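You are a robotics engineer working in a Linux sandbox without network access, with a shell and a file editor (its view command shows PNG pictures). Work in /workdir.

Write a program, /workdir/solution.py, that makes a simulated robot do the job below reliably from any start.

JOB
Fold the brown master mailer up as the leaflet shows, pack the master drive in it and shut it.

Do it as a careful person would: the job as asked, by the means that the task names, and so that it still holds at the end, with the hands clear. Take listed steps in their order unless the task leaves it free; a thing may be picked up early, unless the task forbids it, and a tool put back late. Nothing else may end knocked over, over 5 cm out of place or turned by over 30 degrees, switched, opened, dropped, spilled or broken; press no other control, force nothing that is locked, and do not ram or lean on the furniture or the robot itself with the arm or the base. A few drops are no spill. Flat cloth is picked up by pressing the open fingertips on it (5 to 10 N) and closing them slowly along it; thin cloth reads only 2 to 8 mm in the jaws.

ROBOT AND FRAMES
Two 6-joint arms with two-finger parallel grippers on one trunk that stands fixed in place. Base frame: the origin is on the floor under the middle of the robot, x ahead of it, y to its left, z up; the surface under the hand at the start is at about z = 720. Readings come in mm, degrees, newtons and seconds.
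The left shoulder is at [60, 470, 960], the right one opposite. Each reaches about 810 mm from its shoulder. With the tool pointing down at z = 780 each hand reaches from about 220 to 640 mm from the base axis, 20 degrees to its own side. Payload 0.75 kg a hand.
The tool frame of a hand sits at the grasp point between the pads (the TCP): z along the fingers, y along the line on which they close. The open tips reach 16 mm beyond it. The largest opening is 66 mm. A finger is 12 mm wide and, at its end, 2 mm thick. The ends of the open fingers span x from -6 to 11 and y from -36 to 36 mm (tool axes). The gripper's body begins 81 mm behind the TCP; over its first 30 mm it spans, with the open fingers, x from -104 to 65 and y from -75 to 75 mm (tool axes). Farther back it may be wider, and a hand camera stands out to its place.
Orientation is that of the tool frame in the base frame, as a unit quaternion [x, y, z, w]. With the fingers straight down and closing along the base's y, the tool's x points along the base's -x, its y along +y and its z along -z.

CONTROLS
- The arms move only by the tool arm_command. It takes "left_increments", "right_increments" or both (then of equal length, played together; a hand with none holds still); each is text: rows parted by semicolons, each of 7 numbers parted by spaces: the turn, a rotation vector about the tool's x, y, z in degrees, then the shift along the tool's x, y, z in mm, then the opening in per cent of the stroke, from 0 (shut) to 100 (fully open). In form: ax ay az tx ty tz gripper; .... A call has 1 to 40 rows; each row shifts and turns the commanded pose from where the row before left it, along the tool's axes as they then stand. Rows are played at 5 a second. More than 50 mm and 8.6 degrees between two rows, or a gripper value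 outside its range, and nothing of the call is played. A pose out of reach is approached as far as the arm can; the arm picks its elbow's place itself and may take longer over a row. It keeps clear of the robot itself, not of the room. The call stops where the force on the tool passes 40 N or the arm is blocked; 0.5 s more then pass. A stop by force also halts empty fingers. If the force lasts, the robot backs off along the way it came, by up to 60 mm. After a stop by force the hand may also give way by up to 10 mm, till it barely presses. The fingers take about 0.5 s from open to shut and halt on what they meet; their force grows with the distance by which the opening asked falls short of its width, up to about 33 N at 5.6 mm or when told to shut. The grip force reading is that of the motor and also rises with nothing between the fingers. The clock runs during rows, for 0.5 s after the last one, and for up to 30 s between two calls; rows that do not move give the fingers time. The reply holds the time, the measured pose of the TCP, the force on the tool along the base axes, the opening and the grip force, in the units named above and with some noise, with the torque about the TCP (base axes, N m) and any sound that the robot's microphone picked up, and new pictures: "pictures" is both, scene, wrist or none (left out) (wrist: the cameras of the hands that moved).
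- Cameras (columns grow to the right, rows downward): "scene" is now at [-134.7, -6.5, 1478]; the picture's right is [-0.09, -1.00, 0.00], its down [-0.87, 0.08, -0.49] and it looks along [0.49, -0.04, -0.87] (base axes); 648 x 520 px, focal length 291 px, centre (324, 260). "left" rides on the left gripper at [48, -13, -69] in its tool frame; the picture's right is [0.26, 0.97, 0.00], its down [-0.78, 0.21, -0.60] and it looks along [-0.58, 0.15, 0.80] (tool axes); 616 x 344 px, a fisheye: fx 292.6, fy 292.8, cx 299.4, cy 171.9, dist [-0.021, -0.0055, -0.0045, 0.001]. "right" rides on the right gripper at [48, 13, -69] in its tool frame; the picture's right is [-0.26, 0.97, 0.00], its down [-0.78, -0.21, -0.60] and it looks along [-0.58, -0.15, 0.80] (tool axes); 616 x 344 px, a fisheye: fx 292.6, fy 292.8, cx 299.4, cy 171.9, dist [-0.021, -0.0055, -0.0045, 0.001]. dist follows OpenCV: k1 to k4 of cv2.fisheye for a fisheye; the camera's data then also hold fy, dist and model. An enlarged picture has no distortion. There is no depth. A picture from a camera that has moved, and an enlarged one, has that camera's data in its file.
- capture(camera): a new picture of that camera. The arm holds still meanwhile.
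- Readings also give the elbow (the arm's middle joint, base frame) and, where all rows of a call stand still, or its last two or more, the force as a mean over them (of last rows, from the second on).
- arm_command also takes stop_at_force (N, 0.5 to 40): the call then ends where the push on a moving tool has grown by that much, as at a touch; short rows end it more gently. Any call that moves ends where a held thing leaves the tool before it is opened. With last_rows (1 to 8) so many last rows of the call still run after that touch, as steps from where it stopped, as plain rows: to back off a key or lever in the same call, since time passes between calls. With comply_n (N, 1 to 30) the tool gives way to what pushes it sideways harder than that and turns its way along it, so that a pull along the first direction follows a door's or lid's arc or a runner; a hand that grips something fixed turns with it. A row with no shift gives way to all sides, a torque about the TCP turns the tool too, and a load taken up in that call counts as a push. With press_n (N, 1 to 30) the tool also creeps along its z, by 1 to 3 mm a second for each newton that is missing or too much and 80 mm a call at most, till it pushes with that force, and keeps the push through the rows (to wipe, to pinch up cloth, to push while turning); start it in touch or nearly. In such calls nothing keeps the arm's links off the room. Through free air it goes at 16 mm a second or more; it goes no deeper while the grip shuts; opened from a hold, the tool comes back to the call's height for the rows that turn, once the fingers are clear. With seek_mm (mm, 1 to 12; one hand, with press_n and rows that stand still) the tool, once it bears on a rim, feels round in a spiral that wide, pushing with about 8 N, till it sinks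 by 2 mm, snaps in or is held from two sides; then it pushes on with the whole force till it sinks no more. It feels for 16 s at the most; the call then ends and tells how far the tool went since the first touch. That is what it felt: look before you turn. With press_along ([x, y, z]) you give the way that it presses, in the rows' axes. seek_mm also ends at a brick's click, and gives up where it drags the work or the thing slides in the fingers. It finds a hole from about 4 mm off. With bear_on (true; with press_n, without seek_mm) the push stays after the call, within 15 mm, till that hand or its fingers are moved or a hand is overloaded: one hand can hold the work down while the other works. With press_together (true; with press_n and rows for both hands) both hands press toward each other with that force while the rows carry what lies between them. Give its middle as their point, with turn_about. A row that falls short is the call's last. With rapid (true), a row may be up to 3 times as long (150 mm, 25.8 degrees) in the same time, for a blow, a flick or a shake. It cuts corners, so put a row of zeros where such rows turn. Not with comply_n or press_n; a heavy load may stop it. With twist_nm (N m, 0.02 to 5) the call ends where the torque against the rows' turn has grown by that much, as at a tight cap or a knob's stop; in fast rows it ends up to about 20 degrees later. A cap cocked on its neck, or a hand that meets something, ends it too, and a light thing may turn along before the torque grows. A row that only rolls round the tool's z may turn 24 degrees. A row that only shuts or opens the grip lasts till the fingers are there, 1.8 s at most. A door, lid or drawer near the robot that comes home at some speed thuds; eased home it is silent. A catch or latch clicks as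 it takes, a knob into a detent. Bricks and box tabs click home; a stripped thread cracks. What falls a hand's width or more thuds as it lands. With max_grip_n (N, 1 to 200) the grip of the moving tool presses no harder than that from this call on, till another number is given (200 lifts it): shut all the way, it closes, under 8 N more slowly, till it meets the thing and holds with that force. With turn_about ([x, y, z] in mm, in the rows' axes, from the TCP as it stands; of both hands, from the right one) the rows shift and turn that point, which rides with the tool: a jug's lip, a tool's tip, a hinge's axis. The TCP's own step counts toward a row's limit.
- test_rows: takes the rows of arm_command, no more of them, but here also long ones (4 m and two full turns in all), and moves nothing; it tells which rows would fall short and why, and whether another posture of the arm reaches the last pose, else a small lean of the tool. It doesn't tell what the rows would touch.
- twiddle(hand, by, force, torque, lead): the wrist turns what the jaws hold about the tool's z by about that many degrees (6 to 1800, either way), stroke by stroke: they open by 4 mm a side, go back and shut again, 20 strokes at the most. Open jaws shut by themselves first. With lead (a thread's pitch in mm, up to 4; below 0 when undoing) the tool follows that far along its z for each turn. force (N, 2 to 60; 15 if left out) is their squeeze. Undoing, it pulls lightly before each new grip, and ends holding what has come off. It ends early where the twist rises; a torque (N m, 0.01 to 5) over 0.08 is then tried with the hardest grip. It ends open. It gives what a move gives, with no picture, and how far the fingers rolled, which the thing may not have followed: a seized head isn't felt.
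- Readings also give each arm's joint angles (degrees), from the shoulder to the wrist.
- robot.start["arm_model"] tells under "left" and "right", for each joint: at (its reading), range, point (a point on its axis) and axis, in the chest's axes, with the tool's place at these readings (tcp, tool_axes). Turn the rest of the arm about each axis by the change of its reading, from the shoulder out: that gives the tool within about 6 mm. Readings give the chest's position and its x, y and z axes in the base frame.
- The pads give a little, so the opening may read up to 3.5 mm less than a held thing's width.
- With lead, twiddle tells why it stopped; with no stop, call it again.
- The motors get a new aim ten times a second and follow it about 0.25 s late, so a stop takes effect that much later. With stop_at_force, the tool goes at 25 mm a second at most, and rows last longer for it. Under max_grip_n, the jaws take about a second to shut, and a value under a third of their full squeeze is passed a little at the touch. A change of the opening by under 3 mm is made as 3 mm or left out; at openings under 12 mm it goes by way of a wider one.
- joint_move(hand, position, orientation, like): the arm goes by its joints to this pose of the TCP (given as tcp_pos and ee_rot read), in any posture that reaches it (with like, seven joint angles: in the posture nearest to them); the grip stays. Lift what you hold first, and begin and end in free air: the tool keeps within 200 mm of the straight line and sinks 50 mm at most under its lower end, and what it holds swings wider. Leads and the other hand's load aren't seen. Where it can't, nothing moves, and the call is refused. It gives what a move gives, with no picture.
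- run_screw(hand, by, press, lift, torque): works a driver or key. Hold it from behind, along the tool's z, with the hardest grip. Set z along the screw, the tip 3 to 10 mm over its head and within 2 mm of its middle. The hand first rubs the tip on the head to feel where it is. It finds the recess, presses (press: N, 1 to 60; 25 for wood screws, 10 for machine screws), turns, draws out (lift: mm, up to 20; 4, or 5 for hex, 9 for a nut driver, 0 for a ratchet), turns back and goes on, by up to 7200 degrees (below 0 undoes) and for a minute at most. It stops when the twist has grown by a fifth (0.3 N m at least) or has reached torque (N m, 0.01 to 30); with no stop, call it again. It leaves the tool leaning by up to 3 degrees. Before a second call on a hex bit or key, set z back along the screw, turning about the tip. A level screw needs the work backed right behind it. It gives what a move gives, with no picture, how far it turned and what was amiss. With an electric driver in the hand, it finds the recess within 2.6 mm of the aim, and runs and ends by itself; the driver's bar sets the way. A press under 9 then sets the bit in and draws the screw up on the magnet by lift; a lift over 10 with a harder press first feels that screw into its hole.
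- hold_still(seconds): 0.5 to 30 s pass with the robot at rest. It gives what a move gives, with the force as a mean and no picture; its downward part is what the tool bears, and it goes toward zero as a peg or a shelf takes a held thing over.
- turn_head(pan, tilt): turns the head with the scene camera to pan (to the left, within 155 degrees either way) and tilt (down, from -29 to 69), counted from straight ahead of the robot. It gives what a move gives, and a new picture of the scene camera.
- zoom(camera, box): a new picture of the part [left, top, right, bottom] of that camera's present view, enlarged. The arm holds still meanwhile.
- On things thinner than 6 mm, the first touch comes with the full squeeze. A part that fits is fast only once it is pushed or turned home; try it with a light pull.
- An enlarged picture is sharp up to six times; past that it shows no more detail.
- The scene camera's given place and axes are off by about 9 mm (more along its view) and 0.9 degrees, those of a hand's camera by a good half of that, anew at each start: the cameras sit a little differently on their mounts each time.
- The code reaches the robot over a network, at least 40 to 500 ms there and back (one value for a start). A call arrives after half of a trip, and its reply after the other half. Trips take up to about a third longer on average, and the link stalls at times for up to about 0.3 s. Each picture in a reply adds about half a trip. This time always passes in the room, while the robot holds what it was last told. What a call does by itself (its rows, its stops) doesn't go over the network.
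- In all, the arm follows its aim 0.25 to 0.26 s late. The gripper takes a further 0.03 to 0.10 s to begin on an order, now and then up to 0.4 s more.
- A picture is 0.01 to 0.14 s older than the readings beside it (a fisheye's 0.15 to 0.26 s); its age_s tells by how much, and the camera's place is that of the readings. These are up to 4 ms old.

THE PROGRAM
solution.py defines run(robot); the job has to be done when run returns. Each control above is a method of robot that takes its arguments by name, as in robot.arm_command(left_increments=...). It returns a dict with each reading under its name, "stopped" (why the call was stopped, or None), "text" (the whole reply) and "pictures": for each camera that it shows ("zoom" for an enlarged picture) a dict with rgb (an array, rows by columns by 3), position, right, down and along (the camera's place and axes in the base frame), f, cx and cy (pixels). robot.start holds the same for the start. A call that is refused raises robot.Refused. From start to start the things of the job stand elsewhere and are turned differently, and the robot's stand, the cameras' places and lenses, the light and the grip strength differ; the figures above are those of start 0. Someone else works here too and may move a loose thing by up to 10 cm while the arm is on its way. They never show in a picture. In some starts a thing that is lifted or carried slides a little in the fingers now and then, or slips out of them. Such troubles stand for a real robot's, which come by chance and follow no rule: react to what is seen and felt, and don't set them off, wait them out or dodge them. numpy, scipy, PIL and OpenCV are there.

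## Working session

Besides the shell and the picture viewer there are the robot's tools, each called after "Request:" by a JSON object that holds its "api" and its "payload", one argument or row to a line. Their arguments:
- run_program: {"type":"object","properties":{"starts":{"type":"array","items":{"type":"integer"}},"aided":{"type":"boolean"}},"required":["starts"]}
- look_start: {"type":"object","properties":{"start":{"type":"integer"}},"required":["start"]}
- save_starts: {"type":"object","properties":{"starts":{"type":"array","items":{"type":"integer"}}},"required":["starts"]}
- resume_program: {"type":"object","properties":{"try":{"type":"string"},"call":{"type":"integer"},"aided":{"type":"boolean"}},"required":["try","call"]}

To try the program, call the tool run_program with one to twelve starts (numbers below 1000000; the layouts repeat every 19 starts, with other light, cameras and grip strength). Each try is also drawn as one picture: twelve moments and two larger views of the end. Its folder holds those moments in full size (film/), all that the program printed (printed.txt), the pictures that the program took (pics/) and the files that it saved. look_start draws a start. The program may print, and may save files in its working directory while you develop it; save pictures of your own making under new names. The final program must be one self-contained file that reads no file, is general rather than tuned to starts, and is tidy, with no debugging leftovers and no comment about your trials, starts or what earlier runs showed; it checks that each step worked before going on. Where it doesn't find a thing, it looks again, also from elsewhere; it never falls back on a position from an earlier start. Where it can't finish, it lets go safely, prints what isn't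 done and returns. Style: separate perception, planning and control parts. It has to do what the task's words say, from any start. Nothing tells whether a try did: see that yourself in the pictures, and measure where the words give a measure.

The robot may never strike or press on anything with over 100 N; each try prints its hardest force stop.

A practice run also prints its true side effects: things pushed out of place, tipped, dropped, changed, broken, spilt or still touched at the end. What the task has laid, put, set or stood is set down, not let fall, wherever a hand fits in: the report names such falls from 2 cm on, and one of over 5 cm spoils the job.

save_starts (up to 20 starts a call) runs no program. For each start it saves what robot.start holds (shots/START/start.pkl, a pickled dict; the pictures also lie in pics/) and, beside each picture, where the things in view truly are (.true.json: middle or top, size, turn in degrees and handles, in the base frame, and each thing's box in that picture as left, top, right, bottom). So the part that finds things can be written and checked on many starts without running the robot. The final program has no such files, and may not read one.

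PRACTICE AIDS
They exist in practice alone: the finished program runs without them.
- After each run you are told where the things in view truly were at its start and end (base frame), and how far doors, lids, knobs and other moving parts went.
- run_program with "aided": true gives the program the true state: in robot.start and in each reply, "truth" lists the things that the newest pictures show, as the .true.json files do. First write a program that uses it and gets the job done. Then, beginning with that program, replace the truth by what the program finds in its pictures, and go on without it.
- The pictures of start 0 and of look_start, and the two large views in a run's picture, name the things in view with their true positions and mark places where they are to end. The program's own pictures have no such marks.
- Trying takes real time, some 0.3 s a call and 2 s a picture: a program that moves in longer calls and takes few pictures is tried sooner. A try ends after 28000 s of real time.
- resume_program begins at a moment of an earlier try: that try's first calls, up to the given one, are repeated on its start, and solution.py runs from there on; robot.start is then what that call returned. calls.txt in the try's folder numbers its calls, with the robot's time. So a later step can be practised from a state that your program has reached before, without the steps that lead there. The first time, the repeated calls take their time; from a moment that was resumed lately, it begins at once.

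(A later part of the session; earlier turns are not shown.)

```bash
cd /workdir; cat src/d_see.py
```

```text
# ======================================================================
# Perception: fitting the models to pictures of the scene camera
# ======================================================================


def ramp(value, low, high):
    return np.clip((value - low) / (high - low), 0, 1)


def sample(image, pixels):
    return map_coordinates(image, [pixels[..., 1], pixels[..., 0]], order=1)


def square(size):
    return np.ones((int(size) | 1,) * 2, np.uint8)


def painted(shape, solids_in_pixels):
    mask = np.zeros(shape, np.uint8)
    for corners in solids_in_pixels:
        cv2.fillConvexPoly(mask, cv2.convexHull(np.round(corners * 16).astype(np.int32)), 1, shift=4)
    return mask


class View:
    """A picture. `mount` corrects the camera's given pose, and `screens` are solids that hide the work."""

    def __init__(self, picture, mount, screens=()):
        self.given = frame(np.column_stack([picture[k] for k in ("right", "down", "along")]), picture["position"])
        self.pose = self.given @ mount
        self.focal, self.centre = picture["f"], np.array([picture["cx"], picture["cy"]]) - 0.5
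        rgb = cv2.GaussianBlur(picture["rgb"].astype(np.float32), (0, 0), 0.8)
        red, green, blue = np.log(rgb + 6).transpose(2, 0, 1)
        self.light, self.warmth, self.redness = rgb.max(axis=2), red - blue, red - green
        hidden = painted(self.light.shape, map(self.project, screens))
        self.open = 1 - cv2.dilate(hidden, square(self.focal / 100))

    def project(self, points):
        seen = apply(np.linalg.inv(self.pose), points)
        return seen[..., :2] / seen[..., 2:] * self.focal + self.centre

    def rays(self, pixels):
        """A far point on the line of sight of each pixel."""
        return apply(self.pose, 1000 * np.column_stack([(pixels - self.centre) / self.focal, np.ones(len(pixels))]))

    def scale(self, point):
        """Pixels per mm at a point."""
        return self.focal / ((point - self.pose[:3, 3]) @ self.pose[:3, 2])

    def roughness(self, points):
        """How much the brightness varies within 2 mm of each point."""
        spread = cv2.morphologyEx(np.log(self.light + 10), cv2.MORPH_GRADIENT, square(4 * self.scale(points[0])))
        return sample(spread * self.open, self.project(points))

    def from_above(self, image, corner, shape, step, z=TABLE_Z):
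        """The image laid onto a level plane; rows run along x and columns along y."""
        grid = np.stack(np.mgrid[:shape[0], :shape[1]], axis=-1) * step + corner
        pixels = self.project(np.dstack([grid, np.full(shape, z)])).astype(np.float32)
        return cv2.remap(image.astype(np.float32), pixels[..., 0], pixels[..., 1], cv2.INTER_LINEAR)

    def onto_plane(self, points, z=TABLE_Z):
        """Where the lines of sight through points meet a level plane."""
        eye = self.pose[:3, 3]
        return (eye + (points - eye) * (z - eye[2]) / (points[..., 2:] - eye[2]))[..., :2]


class Palette:
    """Colours are told apart relative to the mat's, which shows the light and the camera's cast.

    Evidence for a thing is an image with 1 on it, -1 beside it and 0 where that cannot be told.
    """

    def __init__(self, view):
        light, warmth, redness = (view.from_above(image, (260, -250), (75, 150), 4).ravel()
                                  for image in (view.light, view.warmth, view.redness))
        lit = light > 0.5 * np.percentile(light, 75)
        mat = lit & (redness < np.percentile(redness[lit], 20) + 0.08)
        self.light, self.warmth, self.redness = (np.median(v[mat]) for v in (light, warmth, redness))

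    def shares(self, view):
        """How surely each pixel is lit, shows the mat, is at least as warm as card, and is more vivid than card."""
        light, warmth, redness = view.light / self.light, view.warmth - self.warmth, view.redness - self.redness
        lit = ramp(light, 0.2, 0.42)
        warm = np.minimum(ramp(redness, 0.1, 0.26), ramp(warmth - 0.36 * (1 - lit), 0.12, 0.36))
        vivid = ramp(redness - 0.3 * (1 - ramp(light, 0.3, 0.8)), 0.42, 0.58)
        return lit, 1 - ramp(redness, 0.05, 0.15), warm, vivid

    def card(self, view):
        lit, mat, warm, vivid = self.shares(view)
        return (warm * (1 - vivid) - (1 - warm) * np.maximum(lit, mat)) * view.open

    def drive(self, view):
        """The orange case; its black and white label counts neither way."""
        _, mat, warm, vivid = self.shares(view)
        yellow = ramp(view.warmth - view.redness - (self.warmth - self.redness), 0.05, 0.25)
        return (vivid * yellow - mat - warm * (1 - vivid)) * view.open

    def not_mat(self, view):
        return (np.abs(view.redness - self.redness) > 0.11) | (view.light < 0.25 * self.light)


def outline_samples(view, solids, spacing=5):
    """Samples along the silhouette of convex solids: weights on their corners, and outward normals."""
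    pixels = [view.project(corners) for corners in solids]
    mask, flat = painted(view.light.shape, pixels), np.vstack(pixels)
    weights, normals, first = [], [], 0
    for corners in pixels:
        hull = first + cv2.convexHull(corners.astype(np.float32), returnPoints=False).ravel()
        for a, b in zip(hull, np.roll(hull, -1)):
            along = flat[b] - flat[a]
            for part in np.arange(spacing / 2, np.linalg.norm(along), spacing) / np.linalg.norm(along):
                weights.append(np.zeros(len(flat)))
                weights[-1][[a, b]] = 1 - part, part
                normals.append(unit((along[1], -along[0])))
        first += len(corners)
    weights, normals = np.array(weights), np.array(normals)
    spots = weights @ flat
    free = sum(sample(mask.astype(float), spots + away * normals) for away in (2.5, 5)) < 0.5
    free &= ((spots > 3) & (spots < np.array(mask.shape[::-1]) - 4)).all(axis=1)
    return weights[free], normals[free]


def find_steps(evidence, spots, normals, reach, margin):
    """Along each normal, where the evidence turns from inside to outside, and whether that is clear."""
    offsets = np.arange(-reach - margin, reach + margin + 0.1, 0.5)
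    profiles = sample(evidence, spots[:, None] + offsets[:, None] * normals[:, None])
    size = int(2 * margin)
    sums = np.cumsum(profiles + 0.15 * (1 - np.abs(profiles)), axis=1)
    inside, outside = sums[:, size:-size] - sums[:, :-2 * size], sums[:, size:-size] - sums[:, 2 * size:]
    best = (inside + outside - 0.02 * np.abs(offsets[size:-size])).argmax(axis=1)
    rows = np.arange(len(spots))
    return offsets[size + best] + 0.25, (inside[rows, best] > 0.35 * size) & (outside[rows, best] > 0.5 * size)


def solve(misses, x, spread, tolerance):
    """Robust least squares for an x that is expected near 0."""
    for _ in range(4):
        miss = misses(x)
        slopes = np.column_stack([(misses(x + 0.01 * step) - miss) / 0.01 for step in np.diag(spread)])
        weighted = slopes.T / (1 + (miss / tolerance) ** 2)
        x = x - np.linalg.solve(weighted @ slopes + np.eye(len(x)), weighted @ miss + x / spread) * spread
    return x


def fit_outline(view, evidence, build, spread, reaches, margin=5):
    """Fit build(x), a list of convex solids, to the edges in the evidence; x starts at 0 and has a known spread.

    Gives x, and the share of the visible outline that is found where it is then expected.
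    """
    x, spread = np.zeros(len(spread)), np.array(spread, float)
    scale = view.scale(build(x)[0][0])
    for reach in reaches:
        weights, normals = outline_samples(view, build(x))
        spots = weights @ view.project(np.vstack(build(x)))
        visible = sample(view.open, spots) > 0
        offsets, clear = find_steps(evidence, spots, normals, reach * scale, margin * scale)
        weights, normals, found = weights[clear], normals[clear], (spots + offsets[:, None] * normals)[clear]

        def misses(x):
            return ((weights @ view.project(np.vstack(build(x))) - found) * normals).sum(axis=1) / scale

        x = solve(misses, x, spread, max(1, reach / 3))
    return x, (np.abs(misses(x)) < 2.5).sum() / max(20, visible.sum())


def search(view, evidence, solids, pose, reach, turns, step=4):
    """The place and turn, near a pose on the table, at which solids in that pose's frame cover the evidence best."""
    shadows = [[view.onto_plane(apply(pose @ turn(UP, angle), corners)) for corners in solids] for angle in turns]
    points = np.vstack([np.vstack(shadow) for shadow in shadows])
    corner, shape = points.min(axis=0) - 16, tuple((np.ptp(points, axis=0) + 32).astype(int) // step)
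    slack = int(reach / step)
    ground = view.from_above(evidence, corner - slack * step, tuple(np.add(shape, 2 * slack)), step)
    best = (-np.inf, pose)
    for angle, shadow in zip(turns, shadows):
        inside = painted(shape, [(spots - corner)[:, ::-1] / step for spots in shadow])
        template = 2.0 * inside - cv2.dilate(inside, square(7))
        scores = cv2.matchTemplate(ground, template.astype(np.float32), cv2.TM_CCORR) / np.abs(template).sum()
        by = (np.array(np.unravel_index(scores.argmax(), scores.shape)) - slack) * step
        if scores.max() > best[0]:
            best = scores.max(), shift(*by, 0) @ pose @ turn(UP, angle)
    return best[1]


def coverage(view, evidence, solids):
    """The evidence that solids cover, in square mm."""
    return (evidence * painted(evidence.shape, map(view.project, solids))).sum() / view.scale(solids[0][0]) ** 2


def nudged(pose, x):
    return pose @ shift(x[0], x[1], 0) @ turn(UP, x[2])


def find_fingers(view, tool, reach):
    """Look for the dark tips of an open hand, near where `tool` puts them.

    For each that shows: a point in the tool frame, its pixel, and a weight for misses in pixels.
    """
    solids, scale = hand_solids(STROKE), view.scale(tool[:3, 3])
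    weights, normals = outline_samples(view, [apply(tool, part) for part in solids], 2)
    points, light = weights @ np.vstack(solids), np.log(view.light + 8)
    shifts = block(*[steps(-reach * scale, reach * scale, reach / 24)] * 2, [0])[:, :2]
    found = []
    for finger in (0, 1):
        tip = (weights[:, 8 * finger:8 * finger + 8].sum(axis=1) > 0.5) & (points[:, 2] > -14)
        firmness = normals[tip].T @ normals[tip]
        if (points[tip, 2] > 10).sum() < 6 or np.linalg.eigvalsh(firmness)[0] < 3:
            continue
        spots, outward = view.project(apply(tool, points[tip])) + shifts[:, None], 1.5 * scale * normals[tip]
        contrast = sample(light, spots + outward) - sample(light, spots - outward)
        scores = np.clip(contrast, -0.2, 0.5).mean(axis=1)
        if scores.max() > 0.4:
            best = (scores + 0.1 * contrast.mean(axis=1)).argmax()
            point = points[tip].mean(axis=0)
            found.append((point, view.project(apply(tool, point)) + shifts[best],
                          np.linalg.cholesky(3 * firmness / tip.sum()).T / scale))
    return found


class Calibration:
    """Finds the joints' offsets, and what is left of the camera's error, from sights of the fingers and touches."""

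    SPREAD = np.array([1, 1, 1, 1.5, 1.5, 4] * 2 + [8, 8, 0.8, 3])

    def __init__(self, arms, camera):
        self.arms, self.camera = arms, camera
        self.x = np.zeros(len(self.SPREAD))
        self.sights, self.touches = [], []

    @staticmethod
    def offsets(x, side):
        return x[:6] if side == LEFT else x[6:12]

    def camera_move(self, x):
        return shift(*(x[15] * self.camera[:3, 2] + (x[12], x[13], 0))) @ turn(UP, x[14], BENCH[:3, 3])

    def tool(self, x, side, q):
        return self.arms[side].chain(q + self.offsets(x, side))[0]

    def tool_as_seen(self, x, side, q):
        return inverse(self.camera_move(x)) @ self.tool(x, side, q)

    def fit(self, reach):
        """Gives the fewest fingertips of one hand that agree with the result."""
        found = [(side, q, view, *finger) for side, q, view in self.sights
                 for finger in find_fingers(view, self.tool_as_seen(self.x, side, q), reach)]
        tips = np.vstack(hand_solids(0)[:2])

        def sight_misses(x):
            return np.reshape([weight @ (view.project(apply(self.tool_as_seen(x, side, q), point)) - pixel)
                               for side, q, view, point, pixel, weight in found], (-1, 2))

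        def misses(x):
            heights = [apply(self.tool(x, side, q), tips)[:, 2].min() - z for side, q, z in self.touches]
            return np.r_[sight_misses(x).ravel(), heights]

        for tolerance in (reach / 2, reach / 5, 2):
            self.x = solve(misses, self.x, self.SPREAD, tolerance)
        agreeing = [sight[0] for sight, miss in zip(found, sight_misses(self.x)) if np.linalg.norm(miss) < 3]
        return min(map(agreeing.count, HAND))


class Eyes:
    """Keeps the mailer's pose and crease angles up to date, finds the drive and knows where other things stand."""

    GAZES = [(4, 47, 0), (-16, 52, -200), (24, 43, 200)]  # pan, tilt, and how far left of the bench to search

    def __init__(self, robot, screens):
        self.robot, self.screens = robot, screens
        self.levelling = self.mount = np.eye(4)
        self.gaze = self.whole = self.view = self.palette = self.pose = self.surroundings = None
        self.clutter = []
        self.angles = {name: 0.0 for name in PANELS if name != "base"}
        self.expected = {}

    # ---- Pictures

    def looking_round(self, find, problem):
        """What find() gives from the usual gaze or, failing that, from another."""
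        for gaze in self.GAZES:
            if gaze != self.gaze:
                self.whole = self.robot.turn_head(pan=gaze[0], tilt=gaze[1])["pictures"]["scene"]
                self.gaze = gaze
            found = find()
            if found is not None:
                return found
        raise Trouble(problem)

    @property
    def camera(self):
        return View(self.whole, self.mount)

    @property
    def focus(self):
        return shift(0, self.gaze[2], 0) @ BENCH

    def move_camera(self, move):
        """Take the levelled camera to be off by this move in the base frame."""
        given = self.camera.given
        self.mount = np.linalg.inv(given) @ move @ given @ self.levelling

    def picture(self, points, border):
        """An enlarged picture that holds these points, with a border round them."""
        camera, points = self.camera, np.atleast_2d(points)
        size, pixels = np.array(camera.light.shape[::-1]), camera.project(points)
        wanted = np.ptp(pixels, axis=0) + 2 * border * camera.scale(points[0])
        half = min((wanted / size).max(), 1) * size / 2
        middle = np.clip((pixels.min(axis=0) + pixels.max(axis=0)) / 2, half, size - half)
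        reply = self.robot.zoom(camera="scene", box=np.r_[middle - half, middle + half].round().astype(int).tolist())
        return View(reply["pictures"]["zoom"], self.mount, [PLATFORM, *self.clutter, *self.screens()])

    def overview(self):
        return self.picture(self.focus[:3, 3], 380)

    # ---- The first look

    def survey(self):
        """Find the flat blank. As it lies on the table, it also shows the camera's height and tilt."""
        self.levelling = self.mount = np.eye(4)
        self.clutter = []
        lying = self.looking_round(self.find_blank, "the flat mailer is not in sight")
        eye = self.camera.pose[:3, 3]
        level = frame(spin(np.degrees(cross(lying[:3, 2], UP))))
        level[:3, 3] = eye - apply(level, eye)
        level = shift(0, 0, TABLE_Z - apply(level @ lying, (0, 70, 0))[2]) @ level
        self.move_camera(level)
        self.levelling = self.mount
        self.pose = on_table(*(level @ lying)[:2, 3], yaw_of(lying))

    def find_blank(self):
        view = self.overview()
        self.palette = Palette(view)
        flat, guess = mailer_solids(np.eye(4), {}), shift(-50, 80, 0) @ self.focus
        pose = search(view, self.palette.card(view), flat, guess, 260, range(-90, 91, 5))
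        middle = apply(pose, (0, 70, 0))
        view = self.picture(middle, 210)
        evidence = self.palette.card(view)
        pose = search(view, evidence, flat, pose, 20, range(-4, 5, 2))

        def moved(x):
            return shift(*(middle + x[:3])) @ frame(spin(x[3:])) @ shift(*-middle) @ pose

        x, share = fit_outline(view, evidence, lambda x: mailer_solids(moved(x), {}),
                               [10, 10, 12, 0.7, 0.7, 2], (10, 6, 4, 3))
        return moved(x) if share > 0.5 else None

    def note_surroundings(self):
        """Note where other things stand, and screen off those of the card's colour, such as the leaflet's drawings."""
        own = [apply(self.find_drive(), DRIVE), *mailer_solids(self.pose, self.angles)]
        view = self.overview()
        rest = (cv2.dilate(painted(view.light.shape, map(view.project, own)), square(15)) == 0) & (view.open > 0)
        brown, other = (cv2.morphologyEx(np.uint8(mask & rest), cv2.MORPH_OPEN, square(5))
                        for mask in (self.palette.card(view) > 0, self.palette.not_mat(view)))
        self.surroundings = view, cv2.dilate(other, square(15))
        self.clutter = [view.rays(cv2.convexHull(contour)[:, 0])
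                        for contour in cv2.findContours(brown, cv2.RETR_EXTERNAL, cv2.CHAIN_APPROX_SIMPLE)[0]]

    def crowding(self, points):
        """How many of these points may lie in some other thing, which would hide them and the table under them."""
        view, things = self.surroundings
        feet = points * (1, 1, 0) + TABLE_Z * UP
        return int((sample(things, view.project(points)) & sample(things, view.project(feet))).sum())

    # ---- The mailer

    def expect(self, angles):
        """Name the creases that are about to be worked, and the angles that they should then rest at."""
        self.expected.update(angles)

    def look(self):
        self.pose, self.angles, self.view = self.looking_round(self.find_mailer, "the mailer is not clearly seen")
        self.expected = {}

    def find_mailer(self):
        fits = [self.track(self.pose)]
        if fits[0][0] < 0.7:
            view = self.overview()
            solids = mailer_solids(np.eye(4), {**self.angles, **self.expected})
            fits.append(self.track(search(view, self.palette.card(view), solids, self.pose, 160, range(-60, 61, 5))))
        share, *found = max(fits, key=lambda fit: fit[0])
        return found if share > 0.5 else None

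    def track(self, pose):
        """Fit the mailer near a pose. Gives the share of its outline that fits, its pose and angles, and the view."""

        def done_by(part):
            return {name: old + (self.expected.get(name, old) - old) * part for name, old in self.angles.items()}

        view = self.picture(np.vstack(mailer_solids(pose, done_by(0)) + mailer_solids(pose, done_by(1))), 45)
        evidence = self.palette.card(view)
        pose = search(view, evidence, mailer_solids(np.eye(4), done_by(1)), pose, 32, range(-9, 10, 3))
        guess = done_by(max(steps(0, 1.2, 0.1), key=lambda part: coverage(
            view, evidence, mailer_solids(pose, done_by(part))) - 150 * abs(part - 1)))
        loose = {("outer", LEFT): 1.5, ("outer", RIGHT): 1.5, "back": 5, "lid": 5} if guess["back"] > 10 else {}
        loose.update({name: 6 for name in self.expected})

        def bent(x):
            return {**guess, **{name: guess[name] + by for name, by in zip(loose, x[3:])}}

        x, share = fit_outline(view, evidence, lambda x: mailer_solids(nudged(pose, x), bent(x)),
                               [6, 6, 3, *loose.values()], (10, 6, 3))
        return share, nudged(pose, x), bent(x), view

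    def measure_by_edge(self, name):
        """The angle of a panel that stands before the rest of the card, from the flutes that show in its cut edge."""
        self.angles[name] = max(steps(-21, 120, 3), key=lambda angle: self.view.roughness(
            apply(self.pose @ panel_pose(name, {**self.angles, name: angle}), CUT_EDGES[name])).mean())

    def top_is_even(self):
        """Whether the lid lies level up to the front wall: no edge or crease crosses it, beside its print."""
        strips = [block(steps(u - 4, u + 4, 2), steps(-42, 42, 1), [WALL + CARD]) for u in (-64, 64)]
        return min(self.view.roughness(apply(self.pose, strip)).reshape(5, -1).mean(axis=0).max()
                   for strip in strips) < 0.25

    # ---- The drive

    def drive_near(self, guess, height=0.0):
        """The drive's pose if it lies near a guess, at that height above the table."""
        view = self.picture(guess[:3, 3], 130)
        raised = [corners for corners in mailer_solids(self.pose, self.angles) if corners[:, 2].max() > TABLE_Z + 20]
        evidence, solid = self.palette.drive(view), DRIVE + height * UP
        hidden = painted(evidence.shape, map(view.project, raised)) & (evidence < 0)
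        evidence, view.open = evidence * (1 - hidden), view.open * (1 - hidden)
        pose = search(view, evidence, [solid], guess, 40, range(-30, 31, 6), 2)
        x, share = fit_outline(view, evidence, lambda x: [apply(nudged(pose, x), solid)], [4, 4, 5], (6, 3), 3)
        return nudged(pose, x) if share > 0.4 else None

    def find_drive(self):
        def find():
            view = self.overview()
            return self.drive_near(search(view, self.palette.drive(view), [DRIVE], self.focus, 400, range(0, 180, 10)))

        return self.looking_round(find, "the drive is not in sight")

    def drive_is_inside(self):
        drive = self.drive_near(self.pose, CARD)
        return drive is not None and (np.abs(apply(inverse(self.pose) @ drive, DRIVE)[:, :2]) < (83, 58)).all()
```

```bash
cd /workdir; cat src/e_plan.py
```

```text
# ======================================================================
# Planning: fingertip paths in the mailer's frame
# ======================================================================


class Way:
    """A waypoint: a frame at the fingertip, the opening, which finger is meant and the force it is to exert."""

    def __init__(self, pose, gap=0.0, offset=0.0, force=(0, 0, 0)):
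        self.pose, self.gap, self.offset, self.force = pose, gap, offset, np.asarray(force, float)

    @property
    def tip(self):
        return self.pose[:3, 3]

    @property
    def contact(self):
        return TIP + (0, self.offset, 0)

    @property
    def tcp(self):
        return self.pose @ shift(*-self.contact)

    def seen_from(self, pose):
        return Way(pose @ self.pose, self.gap, self.offset, pose[:3, :3] @ self.force)

    def but(self, by=(0, 0, 0), back=0.0, gap=None, force=(0, 0, 0)):
        """The same waypoint, shifted, drawn back along the fingers or with another opening or force."""
        pose = shift(*by) @ self.pose @ shift(0, 0, -back)
        return Way(pose, self.gap if gap is None else gap, self.offset, force)

    def pressing(self, force):
        return self.but(force=-force * UP)

    def towards(self, other, part):
        rot = self.pose[:3, :3] @ spin(part * rotvec(self.pose[:3, :3].T @ other.pose[:3, :3]))
        mix = [a + (b - a) * part for a, b in ((self.tip, other.tip), (self.gap, other.gap),
                                               (self.offset, other.offset), (self.force, other.force))]
        return Way(frame(rot, mix[0]), *mix[1:])


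def way(side, tip, out=0.0, back=0.0, roll=0.0, gap=0.0, finger=(0, 0), force=(0, 0, 0)):
    """A waypoint for the hand of one side.

    The hand leans `out` to its own side and `back` towards the lid. At roll 0 the fingers close along u; roll 90
    turns the bulky side of the hand towards the other hand. `finger`, a direction, puts the fingertip
    on that side at `tip`, not the middle between the two.
    """
    along = -unit((side * np.tan(np.radians(out)), np.tan(np.radians(back)), 1))
    x = np.array([side * sind(roll), -cosd(roll), 0])
    x = unit(x - along * (x @ along))
    pose = frame(np.column_stack([x, cross(along, x), along]), tip)
    return Way(pose, gap, np.sign(pose[:2, 1] @ finger) * (gap / 2 + 1), force)


def blend(keys, at):
    """The row of a table at a value of its first column."""
    keys = np.array(keys, float)
    return [np.interp(at, keys[:, 0], column) for column in keys.T[1:]]


def on_card(side, u, v, out, back=0.0, roll=0.0):
    """A fingertip on flat card. It has to keep well off the creases, in which it would lodge."""
    return way(side, (u, v, CARD + 0.5), out, back, roll)


def out_of_sight(side):
    return way(side, (side * 290, -70, 240), 15, 0, 0, STROKE).seen_from(BENCH)


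def parked(side):
    return way(side, (side * 190, -30, 130), 30)


def showing_fingers(side):
    """Postures that show the camera the fingertips, with each joint at a range of angles."""
    postures = [(130, -60, 100, 30, 10, -90), (110, 60, 55, 10, 10, -90), (130, -30, 100, 10, -20, -45),
                (130, -60, 90, 30, 10, 0), (130, -60, 100, 40, -10, 0), (110, 60, 100, 50, -10, 90),
                (110, 90, 80, 40, -10, 90), (120, 90, 70, 30, -10, 90)]
    return [way(side, (side * u, v, z), *lean, STROKE).seen_from(BENCH) for u, v, z, *lean in postures]


def is_free(model, spot):
    """Whether an arm reaches a waypoint of the base frame, clear of the platform and of what stands far back."""
    x, _, z = apply(spot.tcp, np.vstack(hand_solids(spot.gap))).T
    q, fits = model.posture(spot.tcp)
    easy = q[1] < model.limits[1, 1] - 4 and q[2] > 45
    return fits and easy and x.max() < 610 and not ((x < 184) & (z < 845)).any()


# ---- Laying the things out


TRAY_PLACE, LID_PLACE = on_table(376, 48, -90), on_table(360, 44, -90)
LOW = 17  # the height at which the drive is carried
DRIVE_ROOM = block(steps(-48, 48, 12), steps(-36, 36, 12), [0])
OVER_THE_WALL = [(158, -6, LOW - CARD), (158, -6, WALL + 32), (0, -6, WALL + 32), (0, 0, WALL)]


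def flat_place(pose):
    """Where the flat blank is worked on."""
    return on_table(310, np.clip(pose[1, 3], 40, 108), -90)


def folding_place(pose, crowding):
    """Farther from the robot, where there is room to work on the front wall, and on the right side flap."""
    hand = at_flap(RIGHT, SIDE_EDGE + 16, 9).tcp
    return min((on_table(384, y, -90) for y in steps(pose[1, 3], 138, 6)),
               key=lambda place: crowding(apply(place @ hand, OPEN_HAND)))


def plan_drag(models, start, goal, flat):
    """For each hand, the path of a fingertip that presses on the blank and slides it to its goal.

    Where they cannot both reach it, one hand alone takes it nearer by its middle.
    """
    poses = [part_way(start, goal, part) for part in steps(0, 1, 0.1)]
    spots = [(120, 0), (172, 0), (184, 0)] + ([(110, 80), (97, 172), (55, 0)] if flat else [])

    def options(side, spots):
        paths = ([on_card(side, 0, 0, out).seen_from(on_table(*apply(pose, (side * u, v, 0))[:2], -90))
                  for pose in poses] for u, v in spots for out in (22, 36))
        return [path for path in paths if all(is_free(models[side], spot) for spot in path[::5])]

    def room(pair):
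        return min(min(left.tip[1] - right.tip[1] for left, right in zip(*pair)), 200)

    pair = max(itertools.product(options(LEFT, spots), options(RIGHT, spots)), key=room, default=None)
    if pair is not None and room(pair) > 130:
        return dict(zip((LEFT, RIGHT), pair))
    alone = [{side: path} for side in HAND for path in options(side, [(0, 82 if flat else 0)])]
    require(alone, "the mailer is out of reach")
    return alone[0]


def dragging(path, force):
    """A fingertip's path, pressing down and pushing against the table's friction."""
    ahead = at_most((path[-1].tip - path[0].tip) / 20, 1)
    return [spot.but(force=force * (0.45 * ahead - UP)) for spot in path[1:]]


def is_aside(drive, start, goal, margin=0):
    """Whether the drive is clear of the blank, going from start to goal, of the folding hands and of the lid."""
    corners = apply(drive, block((-48, 0, 48), (-27, 27), [0]))
    u, v, _ = apply(inverse(goal), corners).T
    if not ((u > 156 + margin) & (v > 138 + margin)).all() or LID_PLACE[1, 3] - drive[1, 3] < 152 + margin:
        return False
    for part in steps(0, 1, 0.2):
        spots = apply(inverse(part_way(start, goal, part)), corners)[:, :2]
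        if any(cv2.pointPolygonTest(np.float32(panel[3]), tuple(spot), True) > -9 - margin
               for panel in PANELS.values() for spot in spots):
            return False
    return True


def place_aside(start, goal, crowding):
    def crowded(pose):
        return crowding(apply(pose, DRIVE_ROOM))

    places = [goal @ shift(u, 182, 0) for u in range(220, 330, 5)]
    places = [pose for pose in places if is_aside(pose, start, goal, 12) and crowded(pose) < 8]
    require(places, "there is no free place for the drive")
    return min(places, key=crowded)


def plan_nudge(model, drive, crowding):
    """The path of a fingertip on the drive's top, which slides it to where there is room to grip it."""
    nearer = np.clip(drive[0, 3], 280, 505) - drive[0, 3]
    goal = min((shift(nearer, aside, 0) @ drive for aside in (0, 25, -25, 50, -50)),
               key=lambda pose: crowding(apply(pose, DRIVE_ROOM)))
    spots = [part_way(drive, goal, part)[:2, 3] + (np.clip(nearer / 6, -12, 12), 0) for part in steps(0, 1, 0.1)]
    for back, out, roll in itertools.product((0, -20, 20, -35, 35, -45), (0, 22), (0, 90)):
        path = [way(RIGHT, (0, 0, 21), out, back, roll).seen_from(on_table(*spot, -90)) for spot in spots]
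        if all(is_free(model, spot) for spot in path[::5]):
            return path
    raise Trouble("the drive is out of reach")


def plan_carry(model, drive, goal, route, crowding, mailer):
    """The grip on the drive, the waypoints of its route and the grip at its goal (either way round).

    An upright hand is best, but it leans to keep within reach, and clear of the mailer and of other things.
    """
    raised = mailer[mailer[:, 2] > TABLE_Z + 20]
    low, high = raised.min(axis=0, initial=1e4) - 12, raised.max(axis=0, initial=-1e4) + 12
    options = []
    for out, back in itertools.product((0, 12, 24, 34), (0, 10, -10)):
        grip = way(RIGHT, (0, 0, 6 + 21 * abs(sind(back))), out, back, 90, STROKE)
        ends = [[spot for spot in (grip.seen_from(pose), grip.seen_from(pose @ turn(UP, 180)))
                 if is_free(model, spot) and is_free(model, spot.but(by=80 * UP))] for pose in (drive, goal)]
        for pick, place in itertools.product(*ends):
            first, last = (model.posture(spot.tcp)[0][5] for spot in (pick, place))
            if abs(last - first) > 150 or max(abs(first), abs(last)) > 160:
                continue
            path = [pick.but(by=LOW * UP), *[place.but(by=goal[:3, :3] @ by) for by in route], place.but(by=LOW * UP)]
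            passed = [pick] + [path[0].towards(path[1], part) for part in steps(0.2, 1, 0.2)]
            touches = sum(crowding(apply(spot.tcp, OPEN_HAND)) for spot in passed)
            touches += ((apply(pick.tcp, OPEN_HAND) > low) & (apply(pick.tcp, OPEN_HAND) < high)).all(axis=1).sum()
            options.append((10 * np.sqrt(touches) + out + 1.5 * abs(back) + abs(last - first) / 20, pick, path, place))
    require(options, "the drive is out of reach")
    return min(options, key=lambda option: option[0])[1:]


# ---- The back wall, raised by the left wing of the lid

WING = ("wing", LEFT)


def beside_wing(away, z, force=(0, 0, 0)):
    return way(LEFT, (-WING_EDGE - away, 176, z), 20, gap=STROKE, finger=(-1, 0), force=force)


def prying(floor, top, inset):
    """A fingertip on the table presses against the flat wing's edge and takes it up by friction."""
    span = WING_EDGE - WING_HINGE
    path = [beside_wing(-inset, floor, force) for force in ((2, 0, -4), (8.4, 0, -3), (14, 0, -1))]
    for angle in steps(2, top, 4):
        radius = span - inset - np.interp(angle, (28, 60), (0, 8))
        inwards, upwards = np.array([cosd(angle), 0, -sind(angle)]), np.array([sind(angle), 0, cosd(angle)])
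        force = np.interp(angle, (10, 36, 60), (14, 6, 3)) * inwards + np.interp(angle, (0, 40), (0, 3)) * upwards
        path.append(beside_wing(radius * cosd(angle) - span, floor + radius * sind(angle), force))
    return path


def under_wing(u, z, out=54):
    return way(LEFT, (u, 142, z), out, 10, 180, STROKE, (-1, 0))


def round_to_wing():
    """The hand turns round, so that its bulky side will stay on top, and comes down beside the wing."""
    return [way(LEFT, (-140, 176, 60), 20, gap=STROKE), way(LEFT, (-150, 170, 60), 25, 0, -90, STROKE),
            under_wing(-140, 40, 40), under_wing(-130, 12)]


def wing_pinch(back, lid=None, bend=None, push=0.0):
    """The hand that pinches the wing, at these angles of the back wall, the lid and the wing."""
    lid = min(10, back / 3) if lid is None else lid
    bend = np.interp(back, (0, 50, 90, 140), (38, 30, 0, -38)) if bend is None else bend
    pose = frame(np.array([[0, 0, 1], [-1, 0, 0], [0, -1, 0]]), (-88, 142, MID)) @ turn((0, 1, 0), 18) @ turn(UP, 180)
    return Way(pose, force=push * UP).seen_from(panel_pose(WING, {"back": back, "lid": lid, WING: bend}))


def tipped_forward(angle, pull=0.0):
    """The pinched blank, tipped over the crease of its front wall."""
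    pinch = wing_pinch(86 - angle / 6, -8, 0).but(force=pull * UP)
    return pinch.seen_from(turn((1, 0, 0), angle, np.array([0, -HALF_WIDTH, MID])))


# ---- The front wall, the ears and the side walls


def before_front(z):
    return way(LEFT, (64, -120, z), 5, -14, -80, STROKE, (0, -1))


def front_push(angle, force=0.0):
    pose = panel_pose("front", {"front": angle})
    radius, out, back, gap = blend([(8, 49, 5, -14, 66), (40, 44, 5, -14, 66), (58, 41, 5, -14, 66),
                                    (85, 38, 8, -17, 66), (110, 38, 10, -20, 59), (150, 38, 10, -22, 46)], angle)
    return way(LEFT, apply(pose, (64, -HALF_WIDTH - radius, -1)), out, back, -80, gap, (0, -1),
               (pose[:3, 2] + (0.4 * pose[1, 2], 0, 0)) * force)


def wall_grip(side, wall):
    """The way in to a grip that steadies the box: on its front wall, or on the side wall next to the hand."""
    if wall == "front":
        grip = way(side, (side * 40, -HALF_WIDTH, 34), 25, 0, -90, 40)
        return [grip.but(by=(side * 50, -10, 78)), grip.but(by=45 * UP), grip]
    grip = way(side, (side * 85, -5, 37), 0, -37, 0, 40)
    return [grip.but(by=(side * 60, 0, 40), back=60), grip.but(back=60), grip]


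def ear_push(side, end, angle, z=30, radius=37):
    """The shut fingers behind an ear that is folded in by an angle."""
    radial = np.array([side * cosd(angle), -end * sind(angle)])
    normal = np.array([-side * sind(angle), -end * cosd(angle)])
    clearance = MID + np.hypot(2 * sind(angle), 6 * cosd(angle))
    u, v = (side * EAR_HINGE, end * HALF_WIDTH) + radius * radial - clearance * normal
    back = np.interp(angle, (90, 165), (0, 16)) if end == FRONT else -np.interp(angle, (0, 55, 165), (0, 14, 16))
    return way(side, (u, v, z), 50, back)


def before_ear(side, end, z):
    """Outside an open ear. The back wall may lean outward, and its ear with it."""
    return ear_push(side, end, -42, z, 40 + z / 15).but(by=(0, 10 if end == BACK else 0, 0))


def behind_lid(side, back, lid, u=96):
    return way(side, panel_point("lid", {"back": back, "lid": lid}, side * u, 165, -14), 55)


def tilted(grip, side, angle):
    """A grip on the box, after the box has been tilted to lift the flap of one side."""
    return grip.but(by=angle / 3 * UP).seen_from(turn((0, -side, 0), angle, np.array([-side * HALF_LENGTH, 0, 0])))


def at_flap(side, u, z):
    return way(side, (side * u, -8, z), 40)


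def round_crease(side, keys, finger):
    """A fingertip's path round the foot of a side wall, from rows of angle, radius, out, back, gap and force."""
    return [way(side, (side * (HALF_LENGTH + radius * cosd(angle)), -8, MID + radius * sind(angle)), out, back, 0, gap,
                (side * finger, 0), force * np.array([-side * sind(angle), 0, cosd(angle)]))
            for angle in steps(keys[0][0], keys[-1][0], 6) for radius, out, back, gap, force in [blend(keys, angle)]]


def side_sweep(side):
    """One finger takes the flat flap up and over the ears, and the other comes to stand outside it.

    The card sticks to the finger, so the flap would buckle if the finger came nearer before the wall is upright.
    """
    return round_crease(side, [(10, 90, 40, 0, 0, 1), (62, 88, 40, 0, 0, 1.5), (88, 88, 24, -4, 0, 2),
                               (102, 87, 8, -18, 0, 3), (112, 83, 6, -26, 50, 3), (124, 73, 15, -26, 64, 2)], -1)


def side_lift(side):
    """For a flap that is curled or up: the fingers push its wall upright, then one of them opens over the top."""
    rise = round_crease(side, [(8, 68, 40, 0, 0, 0), (14, 42, 40, 0, 0, 0), (65, 42, 48, 0, 0, 1),
                               (82, 42, 52, 0, 0, 2)], 1)
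    return rise + [way(side, (side * (HALF_LENGTH + u), -8, z), out, back, 0, gap, (side, 0))
                   for u, z, out, back, gap in ((20, 46, 52, 0, 22), (3, 47, 52, 0, 28), (2, 46, 48, 0, 50),
                                                (2, 45, 26, -4, 54), (2, 46, 12, -20, 50))]


def side_roll(side):
    """The outer finger pushes the wall upright before the inner one presses the flap in; else it jams on the ears."""
    return [side_pinch(side, gap, z, out).but(force=(-side * push, 0, -press))
            for gap, z, out, push, press in ((44, 46, 15, 4, 1), (44, 41, 10, 1, 3), (42, 35, 6, 0, 3))]


def side_pinch(side, gap, z, out):
    return way(side, (side * (HALF_LENGTH + MID + 1), -8, z), out, -26, 0, gap, (side, 0))


# ---- The lid


def at_wing(side, angles, u, gap, fold=0.0):
    """Fingers astride the upright lid, at u beyond the crease of a wing, turned about that crease by `fold`."""
    upright = panel_pose("lid", angles) @ inverse(panel_pose("lid", {"back": 90}))
    spot = way(side, (side * (WING_HINGE + u), HALF_WIDTH, 123), 28, 0, 90, gap)
    return spot.seen_from(upright @ turn((0, 0, -side), fold, np.array([side * WING_HINGE, HALF_WIDTH, 0])))


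def tuck_pinch(lid, tuck, out, gap=0.0):
    pose = panel_pose("tuck", {"back": 90, "lid": lid, "tuck": tuck}) @ inverse(panel_pose("tuck", {"back": 90}))
    return way(RIGHT, (12, HALF_WIDTH, WALL + MID + TUCK_HINGE - LID_HINGE + 20), out, 0, 90, gap).seen_from(pose)


def tuck_lean(model, pose, lid, tuck):
    """The least lean of the hand at which the arm gets to the tuck flap with its elbow still bent."""
    for out in steps(24, 42, 2):
        q, fits = model.posture(tuck_pinch(lid, tuck, out).but(back=40).seen_from(pose).tcp)
        if fits and q[2] > 30:
            return out
    raise Trouble("the tuck flap is out of reach")


def lid_span(lid, tuck, on_tuck=33, on_lid=45, out=22, most_back=90, force=(0, 0, 0)):
    """The front finger on the tuck flap, the rear one on the lid, at these distances from their crease."""
    angles = {"back": 90, "lid": lid, "tuck": tuck}
    front = panel_point("tuck", angles, 0, TUCK_HINGE + on_tuck)
    span = panel_point("lid", angles, 0, TUCK_HINGE - on_lid) - front
    back = min(most_back, -np.degrees(np.arctan2(span[2], span[1])))
    gap = min(np.interp(lid, (-35, 0, 20), (0, 30, STROKE)), np.linalg.norm(span) - 1)
    return way(RIGHT, front, out, back, 90, gap, (0, -1)).but(back=6 * sind(out), force=force)


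def lowering_lid(lid, tuck):
    """The lid is brought forward by its tuck flap, which folds further on the way."""
    keys = [(-43, tuck, 22, 0, 47, -2), (-15, max(76, tuck), 24, 5, 44, 8), (10, max(84, tuck), 30, 22, 38, 24),
            (30, 88, 34, 35, 32, 24), (50, 90, 34, 45, 24, 24)]
    return [lid_span(angle, *blend(keys, angle), force=-UP) for angle in steps(lid, 50, 6)]


def behind_box(v, z, u=0.0):
    return way(LEFT, (u, HALF_WIDTH + v, z), 43, 24, 90)


def on_lid(lid, back, press=0.0):
    tip = panel_point("lid", {"back": 90, "lid": lid}, 0, TUCK_HINGE - 45, -2)
    return way(RIGHT, tip, 22, back, 90, STROKE, (0, 1)).pressing(press)
```

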